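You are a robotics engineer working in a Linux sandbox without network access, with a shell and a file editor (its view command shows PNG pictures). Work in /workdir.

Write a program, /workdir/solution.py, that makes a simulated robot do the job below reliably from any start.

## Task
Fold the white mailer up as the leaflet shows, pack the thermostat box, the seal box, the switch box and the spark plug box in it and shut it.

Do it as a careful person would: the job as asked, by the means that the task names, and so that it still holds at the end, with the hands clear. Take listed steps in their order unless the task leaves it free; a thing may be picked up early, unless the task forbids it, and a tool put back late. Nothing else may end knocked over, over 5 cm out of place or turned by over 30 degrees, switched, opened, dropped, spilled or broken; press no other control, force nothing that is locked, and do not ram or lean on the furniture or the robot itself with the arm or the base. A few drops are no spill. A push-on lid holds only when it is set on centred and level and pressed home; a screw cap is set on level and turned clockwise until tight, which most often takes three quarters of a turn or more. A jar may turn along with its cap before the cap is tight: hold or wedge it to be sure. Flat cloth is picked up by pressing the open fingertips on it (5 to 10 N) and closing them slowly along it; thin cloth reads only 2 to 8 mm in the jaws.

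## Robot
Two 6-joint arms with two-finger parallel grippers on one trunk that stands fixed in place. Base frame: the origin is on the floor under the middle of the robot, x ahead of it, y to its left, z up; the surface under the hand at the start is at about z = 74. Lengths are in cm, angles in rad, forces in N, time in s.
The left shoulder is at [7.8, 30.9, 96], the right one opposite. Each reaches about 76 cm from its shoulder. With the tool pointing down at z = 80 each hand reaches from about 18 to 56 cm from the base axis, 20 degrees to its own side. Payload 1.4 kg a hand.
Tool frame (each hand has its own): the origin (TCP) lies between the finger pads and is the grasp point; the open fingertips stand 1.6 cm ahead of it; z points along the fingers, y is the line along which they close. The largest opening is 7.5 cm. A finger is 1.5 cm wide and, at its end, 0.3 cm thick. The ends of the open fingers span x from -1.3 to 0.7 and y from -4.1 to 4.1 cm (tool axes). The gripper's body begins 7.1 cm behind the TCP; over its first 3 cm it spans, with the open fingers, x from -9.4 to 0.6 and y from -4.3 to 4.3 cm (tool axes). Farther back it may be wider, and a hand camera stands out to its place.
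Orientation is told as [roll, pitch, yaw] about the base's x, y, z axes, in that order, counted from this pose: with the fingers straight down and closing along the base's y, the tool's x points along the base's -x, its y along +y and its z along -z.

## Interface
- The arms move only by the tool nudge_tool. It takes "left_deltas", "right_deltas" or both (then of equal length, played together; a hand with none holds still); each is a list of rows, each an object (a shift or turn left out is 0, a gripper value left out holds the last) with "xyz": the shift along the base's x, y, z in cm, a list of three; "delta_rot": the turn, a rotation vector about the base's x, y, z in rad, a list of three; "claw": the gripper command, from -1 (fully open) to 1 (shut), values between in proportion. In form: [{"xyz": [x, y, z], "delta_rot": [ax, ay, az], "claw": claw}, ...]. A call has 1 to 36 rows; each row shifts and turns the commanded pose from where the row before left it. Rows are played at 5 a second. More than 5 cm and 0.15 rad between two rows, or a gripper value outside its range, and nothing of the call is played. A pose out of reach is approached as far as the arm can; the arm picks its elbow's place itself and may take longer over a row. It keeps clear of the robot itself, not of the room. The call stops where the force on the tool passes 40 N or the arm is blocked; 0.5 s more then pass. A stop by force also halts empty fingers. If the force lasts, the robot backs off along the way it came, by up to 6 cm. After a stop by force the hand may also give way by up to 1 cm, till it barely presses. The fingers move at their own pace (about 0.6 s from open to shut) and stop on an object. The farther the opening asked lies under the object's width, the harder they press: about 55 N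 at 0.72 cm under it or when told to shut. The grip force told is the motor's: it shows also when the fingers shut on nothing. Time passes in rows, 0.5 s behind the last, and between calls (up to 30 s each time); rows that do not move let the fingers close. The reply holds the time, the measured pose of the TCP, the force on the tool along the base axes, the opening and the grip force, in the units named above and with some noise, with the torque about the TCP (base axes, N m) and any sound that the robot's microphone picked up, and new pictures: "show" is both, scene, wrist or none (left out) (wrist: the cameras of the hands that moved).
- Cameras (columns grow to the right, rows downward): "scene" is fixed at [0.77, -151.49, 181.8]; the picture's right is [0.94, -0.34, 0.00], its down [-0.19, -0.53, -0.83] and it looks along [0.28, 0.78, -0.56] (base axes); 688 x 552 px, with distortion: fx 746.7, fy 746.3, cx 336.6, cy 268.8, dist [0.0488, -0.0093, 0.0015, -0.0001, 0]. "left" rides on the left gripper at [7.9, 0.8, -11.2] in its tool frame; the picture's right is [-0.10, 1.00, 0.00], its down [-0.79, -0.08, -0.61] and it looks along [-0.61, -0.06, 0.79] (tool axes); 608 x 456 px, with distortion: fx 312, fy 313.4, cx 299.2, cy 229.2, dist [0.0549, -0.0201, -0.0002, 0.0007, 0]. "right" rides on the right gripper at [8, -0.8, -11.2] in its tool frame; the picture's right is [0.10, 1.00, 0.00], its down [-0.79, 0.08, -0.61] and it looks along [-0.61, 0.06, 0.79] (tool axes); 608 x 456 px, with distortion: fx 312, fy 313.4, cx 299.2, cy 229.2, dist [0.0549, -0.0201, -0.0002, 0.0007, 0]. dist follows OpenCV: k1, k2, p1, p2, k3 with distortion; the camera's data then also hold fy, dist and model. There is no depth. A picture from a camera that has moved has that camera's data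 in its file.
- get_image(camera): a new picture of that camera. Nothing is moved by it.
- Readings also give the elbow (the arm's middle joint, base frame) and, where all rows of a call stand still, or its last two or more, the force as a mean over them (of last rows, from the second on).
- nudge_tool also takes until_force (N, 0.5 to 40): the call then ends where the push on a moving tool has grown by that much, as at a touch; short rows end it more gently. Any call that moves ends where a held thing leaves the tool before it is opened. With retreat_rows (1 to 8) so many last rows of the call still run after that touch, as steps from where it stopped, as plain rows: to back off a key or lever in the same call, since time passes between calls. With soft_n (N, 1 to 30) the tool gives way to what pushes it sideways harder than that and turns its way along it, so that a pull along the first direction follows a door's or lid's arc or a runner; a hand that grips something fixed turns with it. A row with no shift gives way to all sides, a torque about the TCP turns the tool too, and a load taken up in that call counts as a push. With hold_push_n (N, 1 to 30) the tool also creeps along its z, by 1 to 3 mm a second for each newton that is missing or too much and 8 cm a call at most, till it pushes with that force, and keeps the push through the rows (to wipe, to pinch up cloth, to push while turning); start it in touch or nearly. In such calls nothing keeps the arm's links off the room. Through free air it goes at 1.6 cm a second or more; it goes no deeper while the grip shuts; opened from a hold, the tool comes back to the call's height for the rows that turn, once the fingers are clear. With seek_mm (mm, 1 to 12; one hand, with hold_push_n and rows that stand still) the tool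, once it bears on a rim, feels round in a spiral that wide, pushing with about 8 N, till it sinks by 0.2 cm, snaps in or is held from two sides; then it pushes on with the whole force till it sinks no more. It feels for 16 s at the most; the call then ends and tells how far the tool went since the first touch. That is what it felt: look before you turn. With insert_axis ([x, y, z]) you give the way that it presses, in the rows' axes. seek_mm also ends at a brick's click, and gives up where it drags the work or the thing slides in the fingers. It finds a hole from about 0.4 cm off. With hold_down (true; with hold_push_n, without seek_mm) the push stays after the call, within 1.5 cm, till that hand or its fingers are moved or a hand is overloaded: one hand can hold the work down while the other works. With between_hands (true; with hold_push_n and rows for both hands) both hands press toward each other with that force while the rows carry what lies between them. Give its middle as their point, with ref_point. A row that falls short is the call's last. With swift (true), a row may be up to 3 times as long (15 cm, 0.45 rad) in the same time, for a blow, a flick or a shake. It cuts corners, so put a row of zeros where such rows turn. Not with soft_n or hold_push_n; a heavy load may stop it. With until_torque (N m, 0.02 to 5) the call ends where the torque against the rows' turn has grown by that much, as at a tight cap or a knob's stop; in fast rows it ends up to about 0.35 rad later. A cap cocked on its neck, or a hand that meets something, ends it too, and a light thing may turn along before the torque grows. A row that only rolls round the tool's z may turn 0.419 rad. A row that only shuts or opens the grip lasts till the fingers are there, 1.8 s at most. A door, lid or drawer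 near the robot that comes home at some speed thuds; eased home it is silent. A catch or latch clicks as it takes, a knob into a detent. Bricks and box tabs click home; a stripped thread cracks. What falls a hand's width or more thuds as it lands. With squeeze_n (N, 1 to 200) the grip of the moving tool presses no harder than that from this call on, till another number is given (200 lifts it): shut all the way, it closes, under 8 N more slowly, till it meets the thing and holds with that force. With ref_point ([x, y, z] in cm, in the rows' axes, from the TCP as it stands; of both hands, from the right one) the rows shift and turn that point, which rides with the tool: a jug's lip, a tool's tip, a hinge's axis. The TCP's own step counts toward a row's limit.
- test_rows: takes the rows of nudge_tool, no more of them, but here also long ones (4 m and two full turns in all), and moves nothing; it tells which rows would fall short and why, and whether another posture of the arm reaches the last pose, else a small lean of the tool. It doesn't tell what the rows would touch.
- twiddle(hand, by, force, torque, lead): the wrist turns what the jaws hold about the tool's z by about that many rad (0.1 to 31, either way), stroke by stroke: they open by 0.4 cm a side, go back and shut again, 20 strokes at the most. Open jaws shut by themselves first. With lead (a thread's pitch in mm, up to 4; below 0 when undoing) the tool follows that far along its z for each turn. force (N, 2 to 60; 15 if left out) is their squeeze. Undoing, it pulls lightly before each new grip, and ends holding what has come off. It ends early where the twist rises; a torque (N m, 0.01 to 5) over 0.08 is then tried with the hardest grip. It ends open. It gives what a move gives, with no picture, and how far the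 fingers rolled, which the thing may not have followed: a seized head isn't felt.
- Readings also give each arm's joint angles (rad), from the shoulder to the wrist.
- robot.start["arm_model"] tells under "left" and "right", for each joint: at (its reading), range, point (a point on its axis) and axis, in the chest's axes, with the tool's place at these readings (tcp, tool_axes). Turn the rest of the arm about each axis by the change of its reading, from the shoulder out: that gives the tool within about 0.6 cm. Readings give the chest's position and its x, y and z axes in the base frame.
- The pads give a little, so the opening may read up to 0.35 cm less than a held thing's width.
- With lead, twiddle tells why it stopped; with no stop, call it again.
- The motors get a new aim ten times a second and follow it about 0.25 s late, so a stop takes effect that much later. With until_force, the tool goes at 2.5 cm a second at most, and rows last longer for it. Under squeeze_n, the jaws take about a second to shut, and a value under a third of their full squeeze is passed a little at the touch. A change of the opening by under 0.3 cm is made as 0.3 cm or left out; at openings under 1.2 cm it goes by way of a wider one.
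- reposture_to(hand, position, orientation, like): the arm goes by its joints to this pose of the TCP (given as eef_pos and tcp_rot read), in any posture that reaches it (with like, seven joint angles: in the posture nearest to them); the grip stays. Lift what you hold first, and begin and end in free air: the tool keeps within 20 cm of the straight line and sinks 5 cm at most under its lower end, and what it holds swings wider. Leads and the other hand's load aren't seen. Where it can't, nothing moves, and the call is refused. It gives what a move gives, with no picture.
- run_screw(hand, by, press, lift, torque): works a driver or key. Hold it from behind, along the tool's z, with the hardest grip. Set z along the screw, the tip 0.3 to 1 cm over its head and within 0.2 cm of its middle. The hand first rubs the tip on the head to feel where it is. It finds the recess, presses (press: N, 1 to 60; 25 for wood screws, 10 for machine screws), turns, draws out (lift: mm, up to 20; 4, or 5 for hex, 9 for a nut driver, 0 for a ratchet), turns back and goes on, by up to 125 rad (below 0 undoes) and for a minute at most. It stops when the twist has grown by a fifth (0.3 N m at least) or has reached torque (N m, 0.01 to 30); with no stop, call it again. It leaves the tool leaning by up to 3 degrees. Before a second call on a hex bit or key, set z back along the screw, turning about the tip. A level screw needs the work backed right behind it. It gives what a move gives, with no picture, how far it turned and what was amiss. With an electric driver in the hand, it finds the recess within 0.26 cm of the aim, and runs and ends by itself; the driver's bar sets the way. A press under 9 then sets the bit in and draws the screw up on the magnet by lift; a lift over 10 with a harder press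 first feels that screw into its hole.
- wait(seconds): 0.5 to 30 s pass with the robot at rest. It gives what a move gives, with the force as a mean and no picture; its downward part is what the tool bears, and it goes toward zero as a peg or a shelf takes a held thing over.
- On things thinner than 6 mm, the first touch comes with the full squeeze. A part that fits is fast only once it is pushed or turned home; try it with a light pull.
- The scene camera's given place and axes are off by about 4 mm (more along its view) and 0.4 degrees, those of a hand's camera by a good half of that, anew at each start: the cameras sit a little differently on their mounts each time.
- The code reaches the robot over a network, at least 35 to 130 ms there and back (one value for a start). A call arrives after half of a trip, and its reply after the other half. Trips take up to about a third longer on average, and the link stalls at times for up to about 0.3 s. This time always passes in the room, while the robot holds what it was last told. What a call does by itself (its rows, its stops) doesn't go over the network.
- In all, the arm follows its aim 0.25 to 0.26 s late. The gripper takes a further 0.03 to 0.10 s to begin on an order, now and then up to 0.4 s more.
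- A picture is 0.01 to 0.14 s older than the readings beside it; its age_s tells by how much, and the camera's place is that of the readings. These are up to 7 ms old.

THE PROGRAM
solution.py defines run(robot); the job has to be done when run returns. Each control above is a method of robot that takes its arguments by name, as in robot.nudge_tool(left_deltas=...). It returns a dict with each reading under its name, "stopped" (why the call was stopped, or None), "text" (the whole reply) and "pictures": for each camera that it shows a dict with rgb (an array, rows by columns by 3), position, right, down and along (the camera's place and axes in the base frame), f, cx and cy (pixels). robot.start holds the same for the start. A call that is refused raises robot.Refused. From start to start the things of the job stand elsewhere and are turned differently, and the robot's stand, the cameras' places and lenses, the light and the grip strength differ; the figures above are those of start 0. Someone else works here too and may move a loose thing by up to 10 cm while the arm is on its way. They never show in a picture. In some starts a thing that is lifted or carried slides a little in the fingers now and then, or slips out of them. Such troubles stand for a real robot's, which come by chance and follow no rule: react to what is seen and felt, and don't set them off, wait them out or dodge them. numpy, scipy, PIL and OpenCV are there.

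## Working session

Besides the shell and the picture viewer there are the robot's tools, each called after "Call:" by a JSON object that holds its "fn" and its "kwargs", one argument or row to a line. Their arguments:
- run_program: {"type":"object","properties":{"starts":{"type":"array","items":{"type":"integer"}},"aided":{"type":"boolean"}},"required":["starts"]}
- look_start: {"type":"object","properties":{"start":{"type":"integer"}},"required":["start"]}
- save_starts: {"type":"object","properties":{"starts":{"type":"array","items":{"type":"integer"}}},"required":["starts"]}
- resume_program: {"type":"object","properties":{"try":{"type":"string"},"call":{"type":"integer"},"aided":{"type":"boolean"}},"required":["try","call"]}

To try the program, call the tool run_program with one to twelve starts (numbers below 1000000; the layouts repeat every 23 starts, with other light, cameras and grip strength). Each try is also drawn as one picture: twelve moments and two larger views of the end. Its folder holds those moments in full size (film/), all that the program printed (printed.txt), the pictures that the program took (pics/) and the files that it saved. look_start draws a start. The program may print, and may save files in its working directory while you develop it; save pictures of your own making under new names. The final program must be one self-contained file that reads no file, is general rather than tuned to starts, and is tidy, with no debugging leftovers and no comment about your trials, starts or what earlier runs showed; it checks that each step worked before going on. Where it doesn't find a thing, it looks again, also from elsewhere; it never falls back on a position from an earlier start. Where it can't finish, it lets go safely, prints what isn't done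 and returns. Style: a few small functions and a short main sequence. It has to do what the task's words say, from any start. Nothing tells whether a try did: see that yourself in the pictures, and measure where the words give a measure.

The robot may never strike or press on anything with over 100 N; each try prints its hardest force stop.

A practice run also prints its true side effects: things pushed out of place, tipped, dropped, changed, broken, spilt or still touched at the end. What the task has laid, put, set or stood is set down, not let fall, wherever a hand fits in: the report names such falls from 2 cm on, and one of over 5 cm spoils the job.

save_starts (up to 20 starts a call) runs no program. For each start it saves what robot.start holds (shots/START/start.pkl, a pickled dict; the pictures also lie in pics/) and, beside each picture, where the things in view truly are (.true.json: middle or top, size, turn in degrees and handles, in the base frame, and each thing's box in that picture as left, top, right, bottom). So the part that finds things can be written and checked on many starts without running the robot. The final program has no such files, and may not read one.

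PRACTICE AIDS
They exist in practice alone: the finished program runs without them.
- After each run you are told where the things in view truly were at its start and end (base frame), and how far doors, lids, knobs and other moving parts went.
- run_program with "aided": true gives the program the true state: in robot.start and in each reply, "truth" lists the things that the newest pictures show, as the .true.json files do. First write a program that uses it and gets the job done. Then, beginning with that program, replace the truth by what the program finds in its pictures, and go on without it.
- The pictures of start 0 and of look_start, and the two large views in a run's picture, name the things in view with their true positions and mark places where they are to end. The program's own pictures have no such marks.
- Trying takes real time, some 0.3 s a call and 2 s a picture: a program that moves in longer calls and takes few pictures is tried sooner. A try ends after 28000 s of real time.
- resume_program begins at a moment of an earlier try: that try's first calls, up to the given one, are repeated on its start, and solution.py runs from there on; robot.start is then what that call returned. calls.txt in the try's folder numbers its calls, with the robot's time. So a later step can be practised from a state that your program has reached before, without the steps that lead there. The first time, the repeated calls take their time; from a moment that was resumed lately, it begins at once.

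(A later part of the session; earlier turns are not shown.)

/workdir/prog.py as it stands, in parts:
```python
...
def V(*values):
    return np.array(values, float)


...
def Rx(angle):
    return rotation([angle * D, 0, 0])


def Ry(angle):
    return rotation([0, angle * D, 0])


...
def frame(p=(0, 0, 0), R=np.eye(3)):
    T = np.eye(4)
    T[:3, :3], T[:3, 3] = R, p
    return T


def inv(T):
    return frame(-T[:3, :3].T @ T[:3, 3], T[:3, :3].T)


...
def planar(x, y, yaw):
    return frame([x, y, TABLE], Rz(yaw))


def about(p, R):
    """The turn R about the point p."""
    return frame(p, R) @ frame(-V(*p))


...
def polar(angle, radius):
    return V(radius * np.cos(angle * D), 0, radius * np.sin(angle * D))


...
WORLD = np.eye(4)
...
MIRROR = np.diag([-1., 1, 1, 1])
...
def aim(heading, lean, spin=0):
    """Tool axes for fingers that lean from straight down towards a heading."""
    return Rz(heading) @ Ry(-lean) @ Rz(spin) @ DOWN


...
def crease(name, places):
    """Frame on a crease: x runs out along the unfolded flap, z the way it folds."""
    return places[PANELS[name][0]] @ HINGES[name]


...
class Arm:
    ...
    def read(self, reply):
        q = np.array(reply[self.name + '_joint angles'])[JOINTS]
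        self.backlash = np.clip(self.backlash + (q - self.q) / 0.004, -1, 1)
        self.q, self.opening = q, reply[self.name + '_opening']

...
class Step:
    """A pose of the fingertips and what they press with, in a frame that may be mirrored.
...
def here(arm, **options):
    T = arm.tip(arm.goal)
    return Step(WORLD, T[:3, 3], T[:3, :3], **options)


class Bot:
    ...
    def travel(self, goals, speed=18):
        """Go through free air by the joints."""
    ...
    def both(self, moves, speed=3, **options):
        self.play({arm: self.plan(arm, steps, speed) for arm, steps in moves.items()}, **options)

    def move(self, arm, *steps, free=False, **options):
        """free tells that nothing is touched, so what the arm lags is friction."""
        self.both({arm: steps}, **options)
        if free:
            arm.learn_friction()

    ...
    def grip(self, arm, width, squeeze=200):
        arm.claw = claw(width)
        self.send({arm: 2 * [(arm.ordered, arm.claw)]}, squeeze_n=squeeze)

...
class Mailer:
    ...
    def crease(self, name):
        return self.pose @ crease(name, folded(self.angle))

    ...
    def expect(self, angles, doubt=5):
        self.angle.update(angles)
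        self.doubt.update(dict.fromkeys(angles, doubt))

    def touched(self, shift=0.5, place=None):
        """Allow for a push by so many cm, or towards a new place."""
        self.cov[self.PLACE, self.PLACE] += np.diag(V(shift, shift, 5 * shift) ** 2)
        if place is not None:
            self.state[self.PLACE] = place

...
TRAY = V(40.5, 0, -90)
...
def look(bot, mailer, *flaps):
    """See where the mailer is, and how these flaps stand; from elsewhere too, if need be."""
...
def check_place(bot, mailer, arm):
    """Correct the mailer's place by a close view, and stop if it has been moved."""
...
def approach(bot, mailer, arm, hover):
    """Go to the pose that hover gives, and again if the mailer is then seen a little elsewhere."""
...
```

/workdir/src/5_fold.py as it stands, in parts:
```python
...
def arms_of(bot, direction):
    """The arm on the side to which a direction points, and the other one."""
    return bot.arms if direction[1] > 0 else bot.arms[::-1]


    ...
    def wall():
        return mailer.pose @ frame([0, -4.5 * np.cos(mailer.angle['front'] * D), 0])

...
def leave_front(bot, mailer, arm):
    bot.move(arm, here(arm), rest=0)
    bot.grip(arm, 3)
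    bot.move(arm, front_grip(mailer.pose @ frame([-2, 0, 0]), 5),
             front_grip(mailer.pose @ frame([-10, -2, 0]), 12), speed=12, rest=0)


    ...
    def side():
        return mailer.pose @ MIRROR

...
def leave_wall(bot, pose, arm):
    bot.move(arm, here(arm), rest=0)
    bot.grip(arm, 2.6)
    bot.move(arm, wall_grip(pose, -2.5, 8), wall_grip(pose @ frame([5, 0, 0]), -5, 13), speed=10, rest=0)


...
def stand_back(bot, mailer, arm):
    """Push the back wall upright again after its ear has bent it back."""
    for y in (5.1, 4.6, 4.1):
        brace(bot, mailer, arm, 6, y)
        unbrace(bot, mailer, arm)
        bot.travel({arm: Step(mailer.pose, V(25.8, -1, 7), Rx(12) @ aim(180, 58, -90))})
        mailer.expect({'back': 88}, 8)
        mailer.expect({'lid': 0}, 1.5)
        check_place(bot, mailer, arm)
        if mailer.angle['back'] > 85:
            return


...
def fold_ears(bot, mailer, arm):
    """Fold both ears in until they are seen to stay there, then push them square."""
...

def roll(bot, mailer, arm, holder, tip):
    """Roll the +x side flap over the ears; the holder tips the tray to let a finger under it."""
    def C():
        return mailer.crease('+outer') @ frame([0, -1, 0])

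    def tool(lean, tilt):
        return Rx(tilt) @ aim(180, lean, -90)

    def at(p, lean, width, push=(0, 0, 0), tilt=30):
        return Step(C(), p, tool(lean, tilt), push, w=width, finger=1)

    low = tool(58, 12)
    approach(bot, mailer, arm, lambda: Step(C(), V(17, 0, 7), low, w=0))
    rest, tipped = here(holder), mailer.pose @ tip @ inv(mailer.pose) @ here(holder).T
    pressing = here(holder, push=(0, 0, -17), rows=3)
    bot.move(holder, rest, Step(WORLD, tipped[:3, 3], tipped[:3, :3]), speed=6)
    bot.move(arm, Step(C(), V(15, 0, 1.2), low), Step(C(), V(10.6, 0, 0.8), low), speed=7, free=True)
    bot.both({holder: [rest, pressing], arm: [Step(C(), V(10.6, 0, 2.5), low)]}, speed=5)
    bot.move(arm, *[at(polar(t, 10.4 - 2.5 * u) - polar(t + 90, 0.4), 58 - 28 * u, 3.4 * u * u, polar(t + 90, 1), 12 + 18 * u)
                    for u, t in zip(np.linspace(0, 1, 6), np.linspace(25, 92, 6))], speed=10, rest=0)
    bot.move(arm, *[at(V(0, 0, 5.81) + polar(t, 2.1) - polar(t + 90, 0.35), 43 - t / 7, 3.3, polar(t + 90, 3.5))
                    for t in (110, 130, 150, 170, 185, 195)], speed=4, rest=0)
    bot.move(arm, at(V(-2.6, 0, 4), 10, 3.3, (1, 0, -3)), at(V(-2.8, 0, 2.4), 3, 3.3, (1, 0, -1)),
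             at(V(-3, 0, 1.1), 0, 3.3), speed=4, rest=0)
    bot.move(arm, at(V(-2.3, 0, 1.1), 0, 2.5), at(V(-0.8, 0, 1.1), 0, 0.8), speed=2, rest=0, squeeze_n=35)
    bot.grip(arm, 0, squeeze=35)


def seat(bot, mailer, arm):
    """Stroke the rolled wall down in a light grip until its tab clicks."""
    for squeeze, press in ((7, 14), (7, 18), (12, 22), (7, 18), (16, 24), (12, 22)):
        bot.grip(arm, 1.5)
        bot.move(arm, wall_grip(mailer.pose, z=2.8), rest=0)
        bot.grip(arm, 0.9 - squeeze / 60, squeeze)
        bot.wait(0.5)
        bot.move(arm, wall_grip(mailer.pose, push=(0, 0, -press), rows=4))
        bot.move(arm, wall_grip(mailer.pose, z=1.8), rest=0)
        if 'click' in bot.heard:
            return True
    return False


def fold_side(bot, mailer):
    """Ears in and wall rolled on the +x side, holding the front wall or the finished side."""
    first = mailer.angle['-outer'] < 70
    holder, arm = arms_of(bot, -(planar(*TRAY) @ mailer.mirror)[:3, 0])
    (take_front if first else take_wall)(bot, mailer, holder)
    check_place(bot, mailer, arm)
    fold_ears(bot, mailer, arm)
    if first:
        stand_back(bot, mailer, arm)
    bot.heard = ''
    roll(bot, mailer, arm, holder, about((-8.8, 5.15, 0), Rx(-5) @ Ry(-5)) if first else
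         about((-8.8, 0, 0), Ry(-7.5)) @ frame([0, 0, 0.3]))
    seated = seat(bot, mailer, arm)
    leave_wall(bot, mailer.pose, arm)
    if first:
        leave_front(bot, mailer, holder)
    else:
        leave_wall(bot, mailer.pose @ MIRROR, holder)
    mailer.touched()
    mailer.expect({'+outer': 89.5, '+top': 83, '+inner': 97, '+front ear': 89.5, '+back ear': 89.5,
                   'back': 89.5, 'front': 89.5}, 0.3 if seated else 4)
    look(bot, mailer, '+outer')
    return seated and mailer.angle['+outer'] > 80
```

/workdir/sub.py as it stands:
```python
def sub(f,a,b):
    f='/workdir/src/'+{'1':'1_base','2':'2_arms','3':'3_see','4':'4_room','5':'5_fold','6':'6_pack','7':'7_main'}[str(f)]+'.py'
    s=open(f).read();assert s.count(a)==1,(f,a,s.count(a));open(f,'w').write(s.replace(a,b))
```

Call:
{"fn": "run_program", "kwargs": {
  "starts": [15,16,17,18,19,20],
  "aided": true
}}

```text
start 15: the program ran to its end; ended at 891 s after 547 calls; force stops 0; side effects: none; picture: runs/065_start15/film.png
truly, at the start (base frame, cm): white mailer middle [42.2, 12.2, 74.1], turned -156.0 degrees; thermostat box middle [40.5, 48.2, 75.3], turned -108.0 degrees; white mailer inside top [42.4, 11.8, 74.3], turned -156.0 degrees; seal box middle [38.9, 37.2, 74.9], turned -101.0 degrees; switch box middle [34.5, -24.8, 75.3], turned -8.0 degrees; spark plug box middle [31.8, -14.1, 75.1], turned 59.0 degrees; white mailer front wall middle [39.0, 19.5, 74.1], turned to 0.0 degrees (shut 90.0, open 0.0); white mailer left front ear middle [48.9, 23.8, 74.1], turned to -0.0 degrees (shut 90.0, open 0.0); white mailer right front ear middle [29.2, 15.0, 74.1], turned to -0.0 degrees (shut 90.0, open 0.0); white mailer right inner wall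 middle [25.7, 4.8, 74.1], turned to -0.0 degrees (shut 90.0, open 0.0); white mailer right back ear middle [35.6, 0.6, 74.1], turned to 0.0 degrees (shut 90.0, open 0.0); white mailer right wall top middle [28.5, 6.1, 74.1], turned to -0.0 degrees (shut 90.0, open 0.0); white mailer right outer wall middle [31.5, 7.4, 74.1], turned to -0.0 degrees (shut 90.0, open 0.0); white mailer left outer wall middle [53.0, 16.9, 74.1], turned to -0.0 degrees (shut 90.0, open 0.0); white mailer right lid wing middle [39.8, -6.4, 74.1], turned to 0.0 degrees (shut 90.0, open 0.0); white mailer left wall top middle [55.9, 18.2, 74.1], turned to -0.0 degrees (shut 90.0, open 0.0)
truly, at the end (base frame, cm): white mailer left wall top middle [41.7, 8.0, 80.0], turned to 83.1 degrees (shut 90.0, open 0.0); white mailer right wall top middle [40.6, -9.0, 80.0], turned to 80.2 degrees (shut 90.0, open 0.0); white mailer left outer wall middle [41.7, 8.3, 77.1], turned to 89.6 degrees (shut 90.0, open 0.0); white mailer left inner wall middle [41.7, 7.6, 77.2], turned to 96.1 degrees (shut 90.0, open 0.0); white mailer left lid wing middle [41.7, 6.8, 77.6], turned to 98.7 degrees (shut 90.0, open 0.0); white mailer right outer wall middle [40.6, -9.3, 77.1], turned to 89.6 degrees (shut 90.0, open 0.0); white mailer right inner wall middle [40.6, -8.6, 77.2], turned to 99.0 degrees (shut 90.0, open 0.0); white mailer right lid wing middle [40.8, -7.9, 77.6], turned to 97.3 degrees (shut 90.0, open 0.0); nail brush middle [50.8, -29.8, 75.7], turned -85.0 degrees; white mailer lid middle [41.2, -0.5, 79.7], turned to 91.5 degrees (shut 90.0, open 0.0); white mailer front wall middle [36.0, -0.2, 77.0], turned to 89.3 degrees (shut 90.0, open 0.0); white mailer tuck flap middle [36.3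, -0.2, 76.9], turned to 88.1 degrees (shut 90.0, open 0.0); white mailer back wall middle [46.2, -0.8, 77.1], turned to 91.2 degrees (shut 90.0, open 0.0)
truly, parts that move: white mailer front wall turns from 90 (shut) to 0 (open) degrees: 0 at the start, 0 to 141 on the way, 89.3 at the end; white mailer left front ear turns from 90 (shut) to 0 (open) degrees: -0 at the start, -12.9 to 149.4 on the way, 89.4 at the end; white mailer right front ear turns from 90 (shut) to 0 (open) degrees: -0 at the start, -12.9 to 157.2 on the way, 89.4 at the end; white mailer right inner wall turns from 90 (shut) to 0 (open) degrees: -0 at the start, -0 to 110.3 on the way, 99 at the end; white mailer right back ear turns from 90 (shut) to 0 (open) degrees: 0 at the start, -51.1 to 150 on the way, 89.5 at the end; white mailer right wall top turns from 90 (shut) to 0 (open) degrees: -0 at the start, -0 to 98.9 on the way, 80.2 at the end; white mailer right outer wall turns from 90 (shut) to 0 (open) degrees: -0 at the start, -0 to 90.4 on the way, 89.6 at the end; white mailer left outer wall turns from 90 (shut) to 0 (open) degrees: -0 at the start, -0 to 90.3 on the way, 89.6 at the end

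start 16: the program ran to its end; ended at 922 s after 568 calls; force stops 0; side effects: none; picture: runs/065_start16/film.png
truly, at the start (base frame, cm): white mailer middle [43.0, -8.0, 74.1], turned 102.0 degrees; thermostat box middle [42.5, 22.8, 75.3], turned 147.0 degrees; white mailer inside top [42.6, -8.1, 74.3], turned 102.0 degrees; seal box middle [31.0, 32.6, 74.9], turned 50.0 degrees; switch box middle [40.0, -44.2, 75.3], turned -175.0 degrees; spark plug box middle [32.3, -35.6, 75.1], turned 177.0 degrees; white mailer left lid wing middle [29.4, -20.9, 74.1], turned to 0.0 degrees (shut 90.0, open 0.0); white mailer left back ear middle [37.5, -20.1, 74.1], turned to 0.0 degrees (shut 90.0, open 0.0); white mailer right inner wall middle [39.4, 9.7, 74.1], turned to -0.0 degrees (shut 90.0, open 0.0); white mailer right back ear middle [33.1, 0.9, 74.1], turned to 0.0 degrees (shut 90.0, open 0.0); white mailer right wall top middle [40.0, 6.7, 74.1], turned to -0.0 degrees (shut 90.0, open 0.0); white mailer right outer wall middle [40.7, 3.5, 74.1], turned to -0.0 degrees (shut 90.0, open 0.0); white mailer lid middle [27.4, -11.3, 74.1], turned to -0.0 degrees (shut 90.0, open 0.0); white mailer right lid wing middle [25.4, -1.7, 74.1], turned to 0.0 degrees (shut 90.0, open 0.0); white mailer back wall middle [35.1, -9.7, 74.1], turned to -0.0 degrees (shut 90.0, open 0.0); white mailer left outer wall middle [45.4, -19.5, 74.1], turned to -0.0 degrees (shut 90.0, open 0.0)
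truly, at the end (base frame, cm): white mailer left wall top middle [39.9, 10.4, 80.0], turned to 82.2 degrees (shut 90.0, open 0.0); white mailer right wall top middle [40.2, -6.6, 80.0], turned to 83.1 degrees (shut 90.0, open 0.0); white mailer left outer wall middle [39.9, 10.7, 77.1], turned to 89.6 degrees (shut 90.0, open 0.0); white mailer left inner wall middle [39.9, 10.0, 77.2], turned to 97.0 degrees (shut 90.0, open 0.0); white mailer left lid wing middle [40.0, 9.4, 77.6], turned to 94.0 degrees (shut 90.0, open 0.0); white mailer right outer wall middle [40.2, -7.0, 77.1], turned to 89.6 degrees (shut 90.0, open 0.0); white mailer right inner wall middle [40.2, -6.3, 77.2], turned to 96.1 degrees (shut 90.0, open 0.0); white mailer right lid wing middle [40.3, -5.7, 77.6], turned to 93.2 degrees (shut 90.0, open 0.0); white mailer lid middle [40.1, 1.9, 79.7], turned to 91.5 degrees (shut 90.0, open 0.0); white mailer front wall middle [34.9, 1.8, 77.0], turned to 89.3 degrees (shut 90.0, open 0.0); white mailer tuck flap middle [35.2, 1.8, 76.9], turned to 88.1 degrees (shut 90.0, open 0.0); white mailer back wall middle [45.1, 2.0, 77.1], turned to 91.2 degrees (shut 90.0, open 0.0); nail brush middle [50.9, -45.0, 75.7], turned -85.0 degrees; sponge middle [60.9, 31.0, 75.6]
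truly, parts that move: white mailer left lid wing turns from 90 (shut) to 0 (open) degrees: 0 at the start, -0.3 to 164.6 on the way, 94 at the end; white mailer left back ear turns from 90 (shut) to 0 (open) degrees: 0 at the start, -47.2 to 143.2 on the way, 89.5 at the end; white mailer right inner wall turns from 90 (shut) to 0 (open) degrees: -0 at the start, -0 to 110.8 on the way, 96.1 at the end; white mailer right back ear turns from 90 (shut) to 0 (open) degrees: 0 at the start, -47.2 to 147.7 on the way, 89.5 at the end; white mailer right wall top turns from 90 (shut) to 0 (open) degrees: -0 at the start, -0 to 98.3 on the way, 83.1 at the end; white mailer right outer wall turns from 90 (shut) to 0 (open) degrees: -0 at the start, -0 to 90.4 on the way, 89.6 at the end; white mailer lid turns from 90 (shut) to 0 (open) degrees: -0 at the start, -10.8 to 91.5 on the way, 91.5 at the end; white mailer right lid wing turns from 90 (shut) to 0 (open) degrees: 0 at the start, -0.9 to 161.5 on the way, 93.2 at the end

start 17: the program ran to its end; ended at 987 s after 595 calls; force stops 0; side effects: none; picture: runs/065_start17/film.png
truly, at the start (base frame, cm): white mailer middle [44.0, 3.5, 74.1], turned 34.0 degrees; thermostat box middle [47.0, 42.7, 75.3], turned 179.0 degrees; white mailer inside top [43.8, 3.8, 74.3], turned 34.0 degrees; seal box middle [52.2, 29.8, 74.9], turned -32.0 degrees; switch box middle [42.8, -40.0, 75.3], turned 122.0 degrees; spark plug box middle [46.9, -26.7, 75.1], turned 97.0 degrees; white mailer lid middle [35.0, 16.7, 74.1], turned to -0.0 degrees (shut 90.0, open 0.0); white mailer back wall middle [39.4, 10.2, 74.1], turned to -0.0 degrees (shut 90.0, open 0.0); white mailer tuck flap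 middle [30.8, 22.9, 74.1], turned to -0.0 degrees (shut 90.0, open 0.0); white mailer right lid wing middle [43.1, 22.2, 74.1], turned to 0.0 degrees (shut 90.0, open 0.0); white mailer left lid wing middle [26.9, 11.2, 74.1], turned to 0.0 degrees (shut 90.0, open 0.0); white mailer right back ear middle [48.4, 16.1, 74.1], turned to 0.0 degrees (shut 90.0, open 0.0); white mailer left back ear middle [30.7, 4.0, 74.1], turned to 0.0 degrees (shut 90.0, open 0.0); white mailer right outer wall middle [53.7, 10.1, 74.1], turned to -0.0 degrees (shut 90.0, open 0.0); white mailer left outer wall middle [34.3, -3.1, 74.1], turned to -0.0 degrees (shut 90.0, open 0.0); white mailer right wall top middle [56.4, 11.9, 74.1], turned to -0.0 degrees (shut 90.0, open 0.0)
truly, at the end (base frame, cm): white mailer left wall top middle [40.3, 10.5, 80.0], turned to 83.2 degrees (shut 90.0, open 0.0); white mailer right wall top middle [40.4, -6.6, 80.0], turned to 82.1 degrees (shut 90.0, open 0.0); white mailer left outer wall middle [40.3, 10.8, 77.1], turned to 89.6 degrees (shut 90.0, open 0.0); white mailer right outer wall middle [40.4, -6.9, 77.1], turned to 89.6 degrees (shut 90.0, open 0.0); white mailer left inner wall middle [40.3, 10.1, 77.2], turned to 96.1 degrees (shut 90.0, open 0.0); white mailer left lid wing middle [40.4, 9.4, 77.6], turned to 96.9 degrees (shut 90.0, open 0.0); white mailer right inner wall middle [40.4, -6.2, 77.2], turned to 97.1 degrees (shut 90.0, open 0.0); white mailer right lid wing middle [40.5, -5.6, 77.6], turned to 94.8 degrees (shut 90.0, open 0.0); white mailer lid middle [40.4, 1.9, 79.7], turned to 91.5 degrees (shut 90.0, open 0.0); white mailer front wall middle [35.1, 1.9, 77.0], turned to 89.2 degrees (shut 90.0, open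 0.0); white mailer tuck flap middle [35.4, 1.9, 76.9], turned to 88.1 degrees (shut 90.0, open 0.0); white mailer back wall middle [45.4, 2.0, 77.1], turned to 91.2 degrees (shut 90.0, open 0.0); nail brush middle [60.9, -35.0, 75.7], turned -85.0 degrees
truly, parts that move: white mailer lid turns from 90 (shut) to 0 (open) degrees: -0 at the start, -11.3 to 91.5 on the way, 91.5 at the end; white mailer back wall turns from 90 (shut) to 0 (open) degrees: -0 at the start, -0 to 152.2 on the way, 91.2 at the end; white mailer tuck flap turns from 90 (shut) to 0 (open) degrees: -0 at the start, -0 to 126.6 on the way, 88.1 at the end; white mailer right lid wing turns from 90 (shut) to 0 (open) degrees: 0 at the start, 0 to 165.5 on the way, 94.8 at the end; white mailer left lid wing turns from 90 (shut) to 0 (open) degrees: 0 at the start, -0.2 to 169.4 on the way, 96.9 at the end; white mailer right back ear turns from 90 (shut) to 0 (open) degrees: 0 at the start, -49 to 142.5 on the way, 89.5 at the end; white mailer left back ear turns from 90 (shut) to 0 (open) degrees: 0 at the start, -49 to 152.9 on the way, 89.5 at the end; white mailer right outer wall turns from 90 (shut) to 0 (open) degrees: -0 at the start, -0 to 90.4 on the way, 89.6 at the end

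start 18: the program ran to its end; ended at 839 s after 530 calls; force stops 0; side effects: none; picture: runs/065_start18/film.png
truly, at the start (base frame, cm): white mailer middle [51.7, 19.2, 74.1], turned 152.0 degrees; thermostat box middle [47.4, 43.8, 75.3], turned 62.0 degrees; white mailer inside top [51.5, 18.8, 74.3], turned 152.0 degrees; seal box middle [61.8, 33.2, 74.9], turned 31.0 degrees; switch box middle [49.5, -20.8, 75.3], turned 24.0 degrees; spark plug box middle [56.4, -39.4, 75.1], turned 6.0 degrees; white mailer right inner wall middle [35.6, 27.6, 74.1], turned to -0.0 degrees (shut 90.0, open 0.0); white mailer right wall top middle [38.4, 26.1, 74.1], turned to -0.0 degrees (shut 90.0, open 0.0); white mailer right back ear middle [38.5, 17.2, 74.1], turned to 0.0 degrees (shut 90.0, open 0.0); white mailer right outer wall middle [41.3, 24.6, 74.1], turned to -0.0 degrees (shut 90.0, open 0.0); white mailer right lid wing middle [35.6, 9.6, 74.1], turned to 0.0 degrees (shut 90.0, open 0.0); white mailer right front ear middle [45.9, 31.2, 74.1], turned to -0.0 degrees (shut 90.0, open 0.0); white mailer back wall middle [48.0, 12.1, 74.1], turned to -0.0 degrees (shut 90.0, open 0.0); white mailer lid middle [44.3, 5.1, 74.1], turned to -0.0 degrees (shut 90.0, open 0.0); white mailer front wall middle [55.4, 26.3, 74.1], turned to 0.0 degrees (shut 90.0, open 0.0); white mailer tuck flap middle [40.8, -1.6, 74.1], turned to -0.0 degrees (shut 90.0, open 0.0)
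truly, at the end (base frame, cm): white mailer left wall top middle [42.2, 8.4, 80.0], turned to 82.7 degrees (shut 90.0, open 0.0); white mailer right wall top middle [40.6, -8.6, 80.0], turned to 82.3 degrees (shut 90.0, open 0.0); white mailer left outer wall middle [42.2, 8.7, 77.1], turned to 89.6 degrees (shut 90.0, open 0.0); white mailer left inner wall middle [42.1, 8.0, 77.2], turned to 96.6 degrees (shut 90.0, open 0.0); white mailer left lid wing middle [42.2, 7.3, 77.6], turned to 96.5 degrees (shut 90.0, open 0.0); white mailer right outer wall middle [40.6, -8.9, 77.1], turned to 89.6 degrees (shut 90.0, open 0.0); white mailer right inner wall middle [40.7, -8.2, 77.2], turned to 96.9 degrees (shut 90.0, open 0.0); white mailer right lid wing middle [40.8, -7.5, 77.6], turned to 96.8 degrees (shut 90.0, open 0.0); white mailer lid middle [41.4, -0.1, 79.7], turned to 91.3 degrees (shut 90.0, open 0.0); white mailer front wall middle [36.2, 0.4, 77.0], turned to 89.2 degrees (shut 90.0, open 0.0); white mailer tuck flap middle [36.5, 0.4, 76.9], turned to 88.2 degrees (shut 90.0, open 0.0); white mailer back wall middle [46.5, -0.5, 77.1], turned to 91.3 degrees (shut 90.0, open 0.0)
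truly, parts that move: white mailer right inner wall turns from 90 (shut) to 0 (open) degrees: -0 at the start, -0 to 110.5 on the way, 96.9 at the end; white mailer right wall top turns from 90 (shut) to 0 (open) degrees: -0 at the start, -0 to 99.4 on the way, 82.3 at the end; white mailer right back ear turns from 90 (shut) to 0 (open) degrees: 0 at the start, -54.5 to 153.5 on the way, 89.5 at the end; white mailer right outer wall turns from 90 (shut) to 0 (open) degrees: -0 at the start, -0.2 to 90.4 on the way, 89.6 at the end; white mailer right lid wing turns from 90 (shut) to 0 (open) degrees: 0 at the start, 0 to 169.1 on the way, 96.8 at the end; white mailer right front ear turns from 90 (shut) to 0 (open) degrees: -0 at the start, -13.9 to 156.8 on the way, 89.4 at the end; white mailer back wall turns from 90 (shut) to 0 (open) degrees: -0 at the start, -0 to 153.8 on the way, 91.3 at the end; white mailer lid turns from 90 (shut) to 0 (open) degrees: -0 at the start, -12.5 to 91.3 on the way, 91.3 at the end

start 19: the program ran to its end; ended at 841 s after 512 calls; force stops 1, the hardest at 40 N; side effects: none; picture: runs/065_start19/film.png
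truly, at the start (base frame, cm): white mailer middle [47.1, 2.7, 74.1], turned 175.0 degrees; thermostat box middle [52.4, 33.7, 75.3], turned -110.0 degrees; white mailer inside top [47.1, 2.3, 74.3], turned 175.0 degrees; seal box middle [47.1, 46.2, 74.9], turned 31.0 degrees; switch box middle [39.1, -32.7, 75.3], turned -151.0 degrees; spark plug box middle [49.4, -43.4, 75.1], turned -168.0 degrees; white mailer right lid wing middle [36.0, -12.4, 74.1], turned to 0.0 degrees (shut 90.0, open 0.0); white mailer tuck flap middle [45.1, -20.7, 74.1], turned to -0.0 degrees (shut 90.0, open 0.0); white mailer lid middle [45.8, -13.2, 74.1], turned to -0.0 degrees (shut 90.0, open 0.0); white mailer right back ear middle [35.7, -4.3, 74.1], turned to 0.0 degrees (shut 90.0, open 0.0); white mailer right front ear middle [37.1, 11.5, 74.1], turned to -0.0 degrees (shut 90.0, open 0.0); white mailer back wall middle [46.4, -5.4, 74.1], turned to -0.0 degrees (shut 90.0, open 0.0); white mailer right inner wall middle [29.1, 4.2, 74.1], turned to -0.0 degrees (shut 90.0, open 0.0); white mailer right wall top middle [32.2, 4.0, 74.1], turned to -0.0 degrees (shut 90.0, open 0.0); white mailer right outer wall middle [35.4, 3.7, 74.1], turned to -0.0 degrees (shut 90.0, open 0.0); white mailer left lid wing middle [55.5, -14.1, 74.1], turned to 0.0 degrees (shut 90.0, open 0.0)
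truly, at the end (base frame, cm): white mailer middle [39.9, -0.1, 74.1], turned -90.0 degrees; thermostat box middle [37.0, 46.6, 75.3], turned -62.0 degrees; white mailer inside top [40.3, -0.1, 74.3], turned -90.0 degrees; seal box middle [47.1, 46.2, 74.9], turned 31.0 degrees; switch box middle [54.6, -35.6, 75.3], turned 174.0 degrees; spark plug box middle [56.2, -26.9, 75.1], turned -177.0 degrees; white mailer left lid wing middle [45.1, 9.7, 85.0], turned to 0.2 degrees (shut 90.0, open 0.0); white mailer right lid wing middle [45.2, -9.9, 85.0], turned to 0.2 degrees (shut 90.0, open 0.0); white mailer left inner wall middle [39.8, 13.4, 78.4], turned to 58.5 degrees (shut 90.0, open 0.0); white mailer right front ear middle [34.4, -10.9, 76.9], turned to -0.5 degrees (shut 90.0, open 0.0); white mailer tuck flap middle [44.8, -0.1, 92.4], turned to 13.9 degrees (shut 90.0, open 0.0); white mailer left wall top middle [39.8, 14.6, 75.7], turned to 47.9 degrees (shut 90.0, open 0.0); white mailer left front ear middle [36.5, 8.5, 77.2], turned to 86.3 degrees (shut 90.0, open 0.0); white mailer right inner wall middle [39.9, -18.2, 74.3], turned to 0.3 degrees (shut 90.0, open 0.0); white mailer right wall top middle [39.9, -15.1, 74.2], turned to 0.5 degrees (shut 90.0, open 0.0); white mailer left outer wall middle [39.8, 11.6, 74.8], turned to 12.2 degrees (shut 90.0, open 0.0)
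truly, parts that move: white mailer right lid wing turns from 90 (shut) to 0 (open) degrees: 0 at the start, 0 to 0.2 on the way, 0.2 at the end; white mailer tuck flap turns from 90 (shut) to 0 (open) degrees: -0 at the start, -0 to 44.9 on the way, 13.9 at the end; white mailer lid turns from 90 (shut) to 0 (open) degrees: -0 at the start, -13.9 to 1.5 on the way, -0.6 at the end; white mailer right back ear turns from 90 (shut) to 0 (open) degrees: 0 at the start, -57.3 to 0.1 on the way, -28.7 at the end; white mailer right front ear turns from 90 (shut) to 0 (open) degrees: -0 at the start, -11.7 to -0 on the way, -0.5 at the end; white mailer back wall turns from 90 (shut) to 0 (open) degrees: -0 at the start, -0 to 154.6 on the way, 89.2 at the end; white mailer right inner wall turns from 90 (shut) to 0 (open) degrees: -0 at the start, -0 to 0.3 on the way, 0.3 at the end; white mailer right wall top turns from 90 (shut) to 0 (open) degrees: -0 at the start, -0 to 0.5 on the way, 0.5 at the end
Stopped: stopped in row 2 (right hand): the force on the tool passed its limit at 40 N (the readings are from after the stop); the commanded pose is now the measured one. Not done: fold the first side, turn to the other side, fold the second side, pack the thermostat box, pack the switch box, pack the seal box, pack the spark plug box, fold the left wing, fold the right wing, fold the tuck flap, shut the lid

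start 20: the program ran to its end; ended at 958 s after 613 calls; force stops 0; side effects: none; picture: runs/065_start20/film.png
truly, at the start (base frame, cm): white mailer middle [48.7, -6.7, 74.1], turned 163.0 degrees; thermostat box middle [41.6, 21.1, 75.3], turned -135.0 degrees; white mailer inside top [48.5, -7.1, 74.3], turned 163.0 degrees; seal box middle [45.3, 33.2, 74.9], turned 42.0 degrees; switch box middle [48.3, -41.3, 75.3], turned 33.0 degrees; spark plug box middle [60.1, -34.3, 75.1], turned -162.0 degrees; white mailer right inner wall middle [31.3, -1.5, 74.1], turned to -0.0 degrees (shut 90.0, open 0.0); white mailer right wall top middle [34.3, -2.4, 74.1], turned to -0.0 degrees (shut 90.0, open 0.0); white mailer right outer wall middle [37.4, -3.3, 74.1], turned to -0.0 degrees (shut 90.0, open 0.0); white mailer right front ear middle [40.6, 3.9, 74.1], turned to -0.0 degrees (shut 90.0, open 0.0); white mailer right back ear middle [36.1, -11.2, 74.1], turned to 0.0 degrees (shut 90.0, open 0.0); white mailer front wall middle [51.0, 1.0, 74.1], turned to 0.0 degrees (shut 90.0, open 0.0); white mailer right lid wing middle [34.7, -19.2, 74.1], turned to 0.0 degrees (shut 90.0, open 0.0); white mailer back wall middle [46.3, -14.4, 74.1], turned to -0.0 degrees (shut 90.0, open 0.0); white mailer tuck flap middle [41.9, -29.2, 74.1], turned to -0.0 degrees (shut 90.0, open 0.0); nail brush middle [60.9, -50.0, 75.7], turned -85.0 degrees
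truly, at the end (base frame, cm): white mailer left wall top middle [40.6, 8.8, 80.0], turned to 82.7 degrees (shut 90.0, open 0.0); white mailer right wall top middle [38.7, -8.1, 80.0], turned to 84.7 degrees (shut 90.0, open 0.0); white mailer left outer wall middle [40.7, 9.1, 77.1], turned to 89.6 degrees (shut 90.0, open 0.0); white mailer left lid wing middle [40.6, 7.8, 77.6], turned to 95.6 degrees (shut 90.0, open 0.0); white mailer left inner wall middle [40.6, 8.4, 77.2], turned to 96.6 degrees (shut 90.0, open 0.0); white mailer right outer wall middle [38.6, -8.5, 77.1], turned to 89.5 degrees (shut 90.0, open 0.0); white mailer right lid wing middle [38.9, -7.2, 77.6], turned to 91.9 degrees (shut 90.0, open 0.0); white mailer right inner wall middle [38.7, -7.7, 77.2], turned to 94.6 degrees (shut 90.0, open 0.0); white mailer lid middle [39.7, 0.3, 79.7], turned to 91.3 degrees (shut 90.0, open 0.0); white mailer front wall middle [34.5, 0.9, 77.0], turned to 89.3 degrees (shut 90.0, open 0.0); white mailer tuck flap middle [34.8, 0.9, 77.0], turned to 88.3 degrees (shut 90.0, open 0.0); white mailer back wall middle [44.7, -0.2, 77.1], turned to 91.2 degrees (shut 90.0, open 0.0)
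truly, parts that move: white mailer right inner wall turns from 90 (shut) to 0 (open) degrees: -0 at the start, -0 to 110.3 on the way, 94.6 at the end; white mailer right wall top turns from 90 (shut) to 0 (open) degrees: -0 at the start, -0 to 99.1 on the way, 84.7 at the end; white mailer right outer wall turns from 90 (shut) to 0 (open) degrees: -0 at the start, -0 to 90.4 on the way, 89.5 at the end; white mailer right front ear turns from 90 (shut) to 0 (open) degrees: -0 at the start, -14.1 to 155.5 on the way, 89.4 at the end; white mailer right back ear turns from 90 (shut) to 0 (open) degrees: 0 at the start, -63.7 to 151.9 on the way, 89.5 at the end; white mailer front wall turns from 90 (shut) to 0 (open) degrees: 0 at the start, 0 to 141.6 on the way, 89.3 at the end; white mailer right lid wing turns from 90 (shut) to 0 (open) degrees: 0 at the start, -4.6 to 160.9 on the way, 91.9 at the end; white mailer back wall turns from 90 (shut) to 0 (open) degrees: -0 at the start, -0.1 to 156.6 on the way, 91.2 at the end
```

```bash
cd /workdir && N=8 W=140 ./S 065 | grep -v "held thing left"; C=140 ./LS 065 19 '## 4' | grep -v 'sweep\|seat>wait\|seat>grip' | head -60
```

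```text
== runs/065_start15 545 t891 peels 3 drags 0
## 10 pack the spark plug box (call 400)
STUCK pack:1383>fetch:1376>pick:914 the spark plug box is not in the fingers
## 14 shut the lid (call 505)
END
== runs/065_start16 566 t922 peels 5 drags 0
## 7 pack the thermostat box (call 360)
374   see l pack:1392>check_place:839 0.17/0.56 NO err(0.08 -1.33 -1.2) sd 0.20 
## 9 pack the seal box (call 410)
424   see l pack:1392>check_place:839 0.33/0.44 NO err(0.02 -1.30 -1.7) sd 0.20 
## 14 shut the lid (call 525)
END
== runs/065_start17 593 t987 peels 4 drags 0
## 14 shut the lid (call 553)
END
== runs/065_start18 528 t839 peels 2 drags 0
## 14 shut the lid (call 488)
END
== runs/065_start19 512 t841 peels 3 drags 0
## 4 fold the first side (call 232)
286 t475 fold_side:1342>seat:1321>grip:453 Li=110 >>['stopped in row 2 (right hand): the force on the tool passed its limit at 40 N (the rea
STUCK fold_side:1342>seat:1321>grip:453>stopped_row:436 stopped in row 2 (right hand): the force on the tool passed its limit at 40 N (the r
307   see l fold_side:1336>fold_ears:1282 0.03/0.49 NO err(0.50 0.05 0.6) sd 0.20 +outer 0/51 +top 0/53 +inner 0/63
  JUDGE +outer 97 -> 20 true 18.6
NOT OK fold the first side
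378   see l fold_side:1336>fold_ears:1282 0.24/0.35 NO err(0.37 0.19 0.2) sd 0.19 +back ear 89/82 +top 83/53 +inner 97/63
  JUDGE +outer 97 -> 10 true 12.2
== runs/065_start20 611 t958 peels 4 drags 0
## 14 shut the lid (call 570)
596 t930 shut:1495>follow:1482 M(40.9 -0.5 -95 z0.1 t0) thermo(42.5 2.4 -93 z1.6 t0) seal(42.2 4.0 -6 z3.8 t0) switch(41.7 -3.3 -4 z1.6 t0) 
END
## 4 fold the first side (call 232)
233 take_front>approach>travel R(-4.1 -6.0 23.0)e(-0.1 -0.2 -0.1)F(-2 5 -1)o4.00
234   see r take_front>approach>check_place:839 0.90 ok err(0.67 0.19 0.7) sd 0.19 
235 take_front:1182 R(-4.3 -6.0 7.9)e(-0.3 -0.2 -0.2)F(1 -1 1)o4.00
236 take_front:1183 R(-4.4 -5.9 3.3)e(-0.4 -0.1 0.2)F(1 0 3)o4.00
237 take_front>grip R(-4.2 -5.7 3.2)e(-0.2 0.1 0.1)F(-1 2 3)o0.24 | M(39.8 -2.3 177 z0.1 t0) F=89 
238 take_front:1189 R(-4.6 1.3 3.6)e(0.4 -0.4 0.2)F(-3 2 0)o0.24 | M(40.6 0.2 -91 z0.4 t1) 
239 take_front:1190 R(-4.7 1.6 3.0)e(0.2 -0.1 -0.1)F(-2 0 17)o0.24
240   see l check_place:839 0.90 ok err(0.60 0.25 0.1) sd 0.19 
241 fold_ears>fold_in>approach>travel L(19.2 -8.7 2.8)e(0.3 -0.3 -0.4)F(-1 0 2)o0.00
242   see l fold_ears>fold_in>approach>check_place:839 0.85 ok err(0.39 0.26 -0.2) sd 0.20 
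243 fold_ears>fold_in:1263 L(12.3 -7.6 2.8)e(0.2 -0.5 -0.4)F(1 -1 2)o0.00
252 fold_ears>fold_in:1265 L(17.7 -0.1 3.1)e(0.2 0.5 -0.1)F(-1 -3 1)o0.00 | Lfe=86 
253 fold_ears>fold_in>approach>travel L(16.5 12.5 2.9)e(-0.4 0.1 0.3)F(1 -4 2)o0.00
254   see l fold_ears>fold_in>approach>check_place:839 0.55/0.44 ok err(0.37 0.28 -0.3) sd 0.20 
255 fold_ears>fold_in:1263 L(12.1 9.1 2.8)e(1.0 0.5 -0.1)F(5 4 -1)o0.00 | Lw=4 
265 fold_ears>fold_in:1265 L(17.7 1.4 3.9)e(0.2 0.4 0.3)F(-0 2 -2)o0.00 | Lfe=78 Lbe=82 
266 fold_ears>travel L(24.2 -0.0 7.0)e(0.2 -0.0 0.0)F(-2 -4 1)o4.00
267   see l fold_ears:1282 0.74 ok err(0.28 0.41 0.6) sd 0.17 +front ear 86/78
268 fold_ears:1284 L(12.0 0.5 3.7)e(0.0 0.5 0.2)F(-1 -1 -2)o4.00 | Lfe=86 
269 stand_back>brace>travel L(16.1 7.0 6.2)e(0.1 0.2 0.2)F(-2 -7 1)o0.00
270 stand_back>brace:1234 L(5.6 5.6 3.2)e(-0.4 0.5 0.2)F(1 6 -2)o0.00 | B=93 
271 stand_back>unbrace:1238 L(15.2 7.5 7.5)e(0.2 0.7 0.5)F(-1 -6 1)o0.00
272 stand_back>travel L(26.0 -0.9 6.9)e(0.2 0.1 -0.1)F(1 3 -1)o0.00
273   see l stand_back>check_place:839 0.89 ok err(0.39 0.43 0.5) sd 0.17 
274 roll>approach>travel L(26.0 -0.9 7.2)e(0.1 0.1 0.0)F(-2 -3 0)o0.00
275   see l roll>approach>check_place:839 0.93 ok err(0.40 0.42 0.6) sd 0.17 +back ear 86/82
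276 roll:1303 R(-4.9 -4.9 4.0)e(-0.2 0.3 -0.4)F(-1 -3 -0)o0.24 | M(40.6 -0.6 -91 z0.9 t4) 
277 roll:1304 L(19.3 -1.1 0.8)e(-0.2 -0.1 -0.1)F(3 3 -1)o0.00 | M(40.5 -0.9 -91 z0.9 t4) 
278 roll:1305 L(19.3 -1.0 2.4)e(-0.2 -0.0 -0.2)F(1 3 -2)o0.00 R(-4.8 -5.6 3.0)e(-0.4 -0.1 -0.2)F(-5 -0 21)o0.24 | M(40.3 -0.6 -92 z0.2 t0) L
279 roll:1306 L(9.6 -0.9 7.9)e(-0.8 -0.3 0.6)F(-0 3 -1)o3.35 | B=87 Lfe=89 Lo=87 Lbe=89 
280 roll:1308 L(7.8 -1.2 5.4)e(-0.5 -0.4 0.0)F(2 -3 5)o3.38 | Li=12 Lt=95 
281 roll:1310 L(6.3 -0.5 2.0)e(-1.2 0.5 0.8)F(2 -3 4)o3.38 | Li=52 
282 roll:1312 L(7.6 -0.4 2.0)e(-0.8 0.6 0.7)F(-4 3 -0)o0.92 | Li=110 Lt=70 
283 roll>grip L(7.5 -0.5 2.0)e(-0.8 0.6 0.7)F(-4 3 -0)o0.89
285 seat:1320 L(7.6 -0.7 3.1)e(-0.9 0.3 0.3)F(-2 0 -2)o1.49 | Li=105 
287 back_off>let_go:1512 L(7.5 -0.7 3.2)e(0.0 0.0 0.0)F(-1 -0 -3)o0.95
288 back_off>let_go>release>grip L(7.1 -0.6 3.5)e(-0.3 0.1 0.4)F(-1 -1 -1)o2.94 | Li=84 
289 back_off>let_go:1522 L(7.6 -8.7 19.2)e(-0.5 0.2 0.4)F(1 0 -2)o2.94
290 back_off>let_go:1512 R(-4.7 -5.4 3.1)e(0.1 -0.0 -0.0)F(-0 2 5)o0.24
291 back_off>let_go>release>grip R(-5.0 -5.6 2.9)e(-0.3 -0.3 -0.3)F(-1 1 1)o2.24 | F=83 Lfe=86 
292 back_off>let_go:1522 R(-12.3 -5.3 19.5)e(0.0 0.0 0.2)F(0 -1 -2)o2.24 | Lo=51 Li=63 Lt=53 
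296   see l look:829 0.70 ok err(0.43 0.27 1.3) sd 0.20 front 91/83 tuck 18/14 +outer 0/51 +top 0/53 +inner 0/63
297   see r look:829 0.76 ok err(0.37 0.32 1.3) sd 0.16 front 91/83 +outer 0/51 +top 0/53 +inner 0/63
298 take_front>approach>travel R(-4.2 -5.1 23.0)e(-0.2 -0.1 -0.1)F(-3 -3 -2)o4.00
299   see r take_front>approach>check_place:839 0.60 ok err(-0.05 0.37 0.9) sd 0.18 front 89/83 +outer 0/51 +top 0/53 +inner 0/63
300 take_front:1182 R(-4.3 -5.2 8.1)e(-0.3 -0.0 0.0)F(-1 0 2)o4.00
301 take_front:1183 R(-3.9 -5.1 3.2)e(0.1 0.1 0.1)F(-0 1 2)o4.00
302 take_front>grip R(-3.8 -5.1 3.1)e(0.2 0.1 0.0)F(-1 1 4)o0.24 | M(40.0 -0.5 -91 z0.1 t0) F=89 
303 take_front:1189 R(-3.9 -4.9 3.4)e(-0.1 0.0 0.0)F(-1 -3 0)o0.24
304 take_front:1190 R(-4.2 -5.0 2.9)e(-0.3 -0.1 -0.2)F(-2 -2 18)o0.24
305   see l check_place:839 0.64 ok err(0.50 0.05 0.6) sd 0.20 +outer 0/51 +top 0/53 +inner 0/63
306 fold_ears>travel L(23.9 0.3 7.1)e(-0.1 0.3 0.1)F(-0 0 2)o4.08
307   see l fold_ears:1282 0.03/0.49 NO err(0.50 0.05 0.6) sd 0.20 +outer 0/51 +top 0/53 +inner 0/63
308 fold_ears:1284 L(11.5 0.6 4.6)e(-0.5 0.6 1.1)F(-0 -2 0)o4.08 | M(40.1 -0.8 -91 z0.1 t0) Lo=66 Lbe=85 Li=50 
309 stand_back>brace>travel L(15.7 7.1 6.7)e(-0.3 0.3 0.7)F(-1 -7 1)o0.00 | Lo=51 Lbe=82 
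310 stand_back>brace:1234 L(5.4 5.8 3.3)e(-0.6 0.7 0.3)F(-0 6 -2)o0.00 | B=93 Lw=0 Lbe=88 
311 stand_back>unbrace:1238 L(15.2 7.0 6.9)e(0.2 0.2 -0.1)F(-0 -1 -1)o0.00
312 stand_back>travel L(26.0 -0.7 7.0)e(0.2 0.3 -0.0)F(2 4 -2)o0.00
313   see l stand_back>check_place:839 0.44/0.18 ok err(0.25 0.37 0.7) sd 0.21 +outer 0/50 +top 0/53 +inner 0/50
```

```bash
cd /workdir && grep "^28[3-7] " runs/065_start19/log.txt | cut -c1-420; ls runs/065_start19 | head -30; sed -n '284,288p' runs/065_start19/calls.txt | cut -c1-300; grep -h "passed its limit" runs/0[56]*/log.txt | sed -E 's/^[0-9]+ t[0-9]+ //; s/ [LR]\(.*row/ row/; s/:[0-9]+//g' | cut -c1-110 | sort | uniq -c | sort -rn | head
```

```text
283 t471 fold_side:1340>roll:1313>grip:453 L(7.5 -0.5 2.0)e(-0.8 0.6 0.7)F(-4 3 -0)o0.89 |  
284 t472 fold_side:1342>seat:1319>grip:453 L(7.5 -0.5 2.0)e(-0.8 0.6 0.7)F(-0 0 0)o1.49 |  
285 t474 fold_side:1342>seat:1320 L(7.6 -0.7 3.1)e(-0.9 0.3 0.3)F(-2 0 -2)o1.49 | Li=105 
286 t475 fold_side:1342>seat:1321>grip:453 L(7.5 -0.7 3.1)e(-1.0 0.2 0.3)F(-1 -0 1)o0.95 | Li=110 >>['stopped in row 2 (right hand): the force on the tool passed its limit at 40 N (the readings are from after the stop); the commanded pose is now the measured one']
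287 t476 back_off:1528>let_go:1512 L(7.5 -0.7 3.2)e(0.0 0.0 0.0)F(-1 -0 -3)o0.95 |  
calls.txt
ck00.pkl
ck01.pkl
ck02.pkl
ck03.pkl
ck04.pkl
film
film.png
log.txt
pics
printed.txt
solution.py
views.pkl
284 472.3 s nudge_tool
285 473.5 s nudge_tool
286 474.7 s nudge_tool
287 475.5 s nudge_tool
288 476.7 s nudge_tool
      2 back_off>let_go row 3 (right hand): the force on the tool passed its limit at 40 N (the readings are from afte
      2 STUCK back_off>let_go>stopped_row stopped in row 3 (right hand): the force on the tool passed its limit at 40 
      1 position>drag row 21 (left hand): the force on the tool passed its limit at 40 N (the readings are from after 
      1 fold_side>seat>grip row 2 (right hand): the force on the tool passed its limit at 40 N (the readings are from 
      1 fold_back>peel row 17 (right hand): the force on the tool passed its limit at 40 N (the readings are from afte
      1 back_off>let_go>release>grip row 2 (right hand): the force on the tool passed its limit at 40 N (the readings 
      1 STUCK position>drag>stopped_row stopped in row 21 (left hand): the force on the tool passed its limit at 40 N 
      1 STUCK fold_side>seat>grip>stopped_row stopped in row 2 (right hand): the force on the tool passed its limit at
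      1 STUCK fold_back>peel>stopped_row stopped in row 17 (right hand): the force on the tool passed its limit at 40 
      1 STUCK back_off>let_go>release>grip>stopped_row stopped in row 2 (right hand): the force on the tool passed its
```

```bash
cd /workdir && cat > e5.py <<'EOF'
from sub import sub
s=open('src/5_fold.py').read()
a=s.index('def roll(bot'); b=s.index('def seat(bot')
s=s[:a]+'''def side_grip(mailer, p, lean, width=0, push=(0, 0, 0), tilt=30):
    """The inner fingertip at p, counted from the crease of the +x side flap."""
    return Step(mailer.crease('+outer') @ frame([0, -1, 0]), p, Rx(tilt) @ aim(180, lean, -90), push, w=width, finger=1)


def raise_side(bot, mailer, arm, holder, tip):
    """Bring the flat side flap up and over the ears; the holder tips the tray to let a finger under it."""
    def low(x, z):
        return side_grip(mailer, V(x, 0, z), 58, tilt=12)

    approach(bot, mailer, arm, lambda: low(17, 7))
    rest, tipped = here(holder), mailer.pose @ tip @ inv(mailer.pose) @ here(holder).T
    pressing = here(holder, push=(0, 0, -17), rows=3)
    bot.move(holder, rest, Step(WORLD, tipped[:3, 3], tipped[:3, :3]), speed=6)
    bot.move(arm, low(15, 1.2), low(10.6, 0.8), speed=7, free=True)
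    bot.both({holder: [rest, pressing], arm: [low(10.6, 2.5)]}, speed=5)
    bot.move(arm, *[side_grip(mailer, polar(t, 10.4 - 2.5 * u) - polar(t + 90, 0.4), 58 - 28 * u, 3.4 * u * u,
                              polar(t + 90, 1), 12 + 18 * u)
                    for u, t in zip(np.linspace(0, 1, 6), np.linspace(25, 92, 6))], speed=10, rest=0)
    bot.move(arm, *[side_grip(mailer, V(0, 0, 5.81) + polar(t, 2.1) - polar(t + 90, 0.35), 43 - t / 7, 3.3, polar(t + 90, 3.5))
                    for t in (110, 130, 150, 170, 185, 195)], speed=4, rest=0)


def catch_side(bot, mailer, arm):
    """Stand a rolled side flap that has sprung back up again, with a finger on either side of it."""
    def astride(angle, out=0):
        return side_grip(mailer, polar(angle + 21, 6) + polar(angle, out), 105 - angle, 3.7, tilt=angle / 3)

    approach(bot, mailer, arm, lambda: astride(50, 8))
    bot.move(arm, astride(50, 2), *[astride(angle) for angle in range(50, 91, 10)], speed=5, rest=0)


def roll(bot, mailer, arm):
    """Push the end of the side flap down inside the tray and pinch it to the wall."""
    path = ((-2.6, 4, 10, (1, 0, -3)), (-2.8, 2.4, 3, (1, 0, -1)), (-3, 1.1, 0, (0, 0, 0)))
    mailer.expect({'+outer': 51, '+top': 48, '+inner': 64}, 8)
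    bot.move(arm, *[side_grip(mailer, V(x, 0, z), lean, 3.3, push) for x, z, lean, push in path], speed=4, rest=0)
    bot.move(arm, side_grip(mailer, V(-2.3, 0, 1.1), 0, 2.5), side_grip(mailer, V(-0.8, 0, 1.1), 0, 0.8),
             speed=2, rest=0, squeeze_n=35)
    bot.grip(arm, 0, squeeze=35)


'''+s[b:]
a=s.index('def fold_side(bot')
s=s[:a]+'''def fold_side(bot, mailer):
    """Ears in and wall rolled on the +x side, holding the front wall or the finished side."""
    first, flat = mailer.angle['-outer'] < 70, mailer.angle['+outer'] < 25
    holder, arm = arms_of(bot, -(planar(*TRAY) @ mailer.mirror)[:3, 0])
    if mailer.angle['+outer'] > 80:
        return True
    (take_front if first else take_wall)(bot, mailer, holder)
    check_place(bot, mailer, arm)
    if flat:
        fold_ears(bot, mailer, arm)
    if first:
        stand_back(bot, mailer, arm)
    bot.heard = ''
    if flat:
        raise_side(bot, mailer, arm, holder, about((-8.8, 5.15, 0), Rx(-5) @ Ry(-5)) if first else
                   about((-8.8, 0, 0), Ry(-7.5)) @ frame([0, 0, 0.3]))
    else:
        catch_side(bot, mailer, arm)
    roll(bot, mailer, arm)
    if seat(bot, mailer, arm):
        mailer.expect({'+top': 83, '+inner': 97}, 0.3)
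        mailer.expect(dict.fromkeys(('+outer', '+front ear', '+back ear', 'back', 'front'), 89.5), 0.3)
    leave_wall(bot, mailer.pose, arm)
    if first:
        leave_front(bot, mailer, holder)
    else:
        leave_wall(bot, mailer.pose @ MIRROR, holder)
    mailer.touched()
    look(bot, mailer, '+outer')
    return mailer.angle['+outer'] > 80
'''
open('src/5_fold.py','w').write(s)
sub(5, "bot.travel({arm: Step(mailer.pose, V(25.8, -1, 7), Rx(12) @ aim(180, 58, -90))})", "bot.travel({arm: side_grip(mailer, V(17, 0, 7), 58, tilt=12)})")
EOF
python3 e5.py && cat > x2.py <<'EOF'
_seat = seat
def seat(bot, mailer, arm):
    if not bot.retrying: return 'click' in bot.heard
    return _seat(bot, mailer, arm)
EOF
EXTRA=x2.py STOP='thermostat' CK="runs/065_start19/ck04.pkl" ./build dev
```

```text
calls [232]
```

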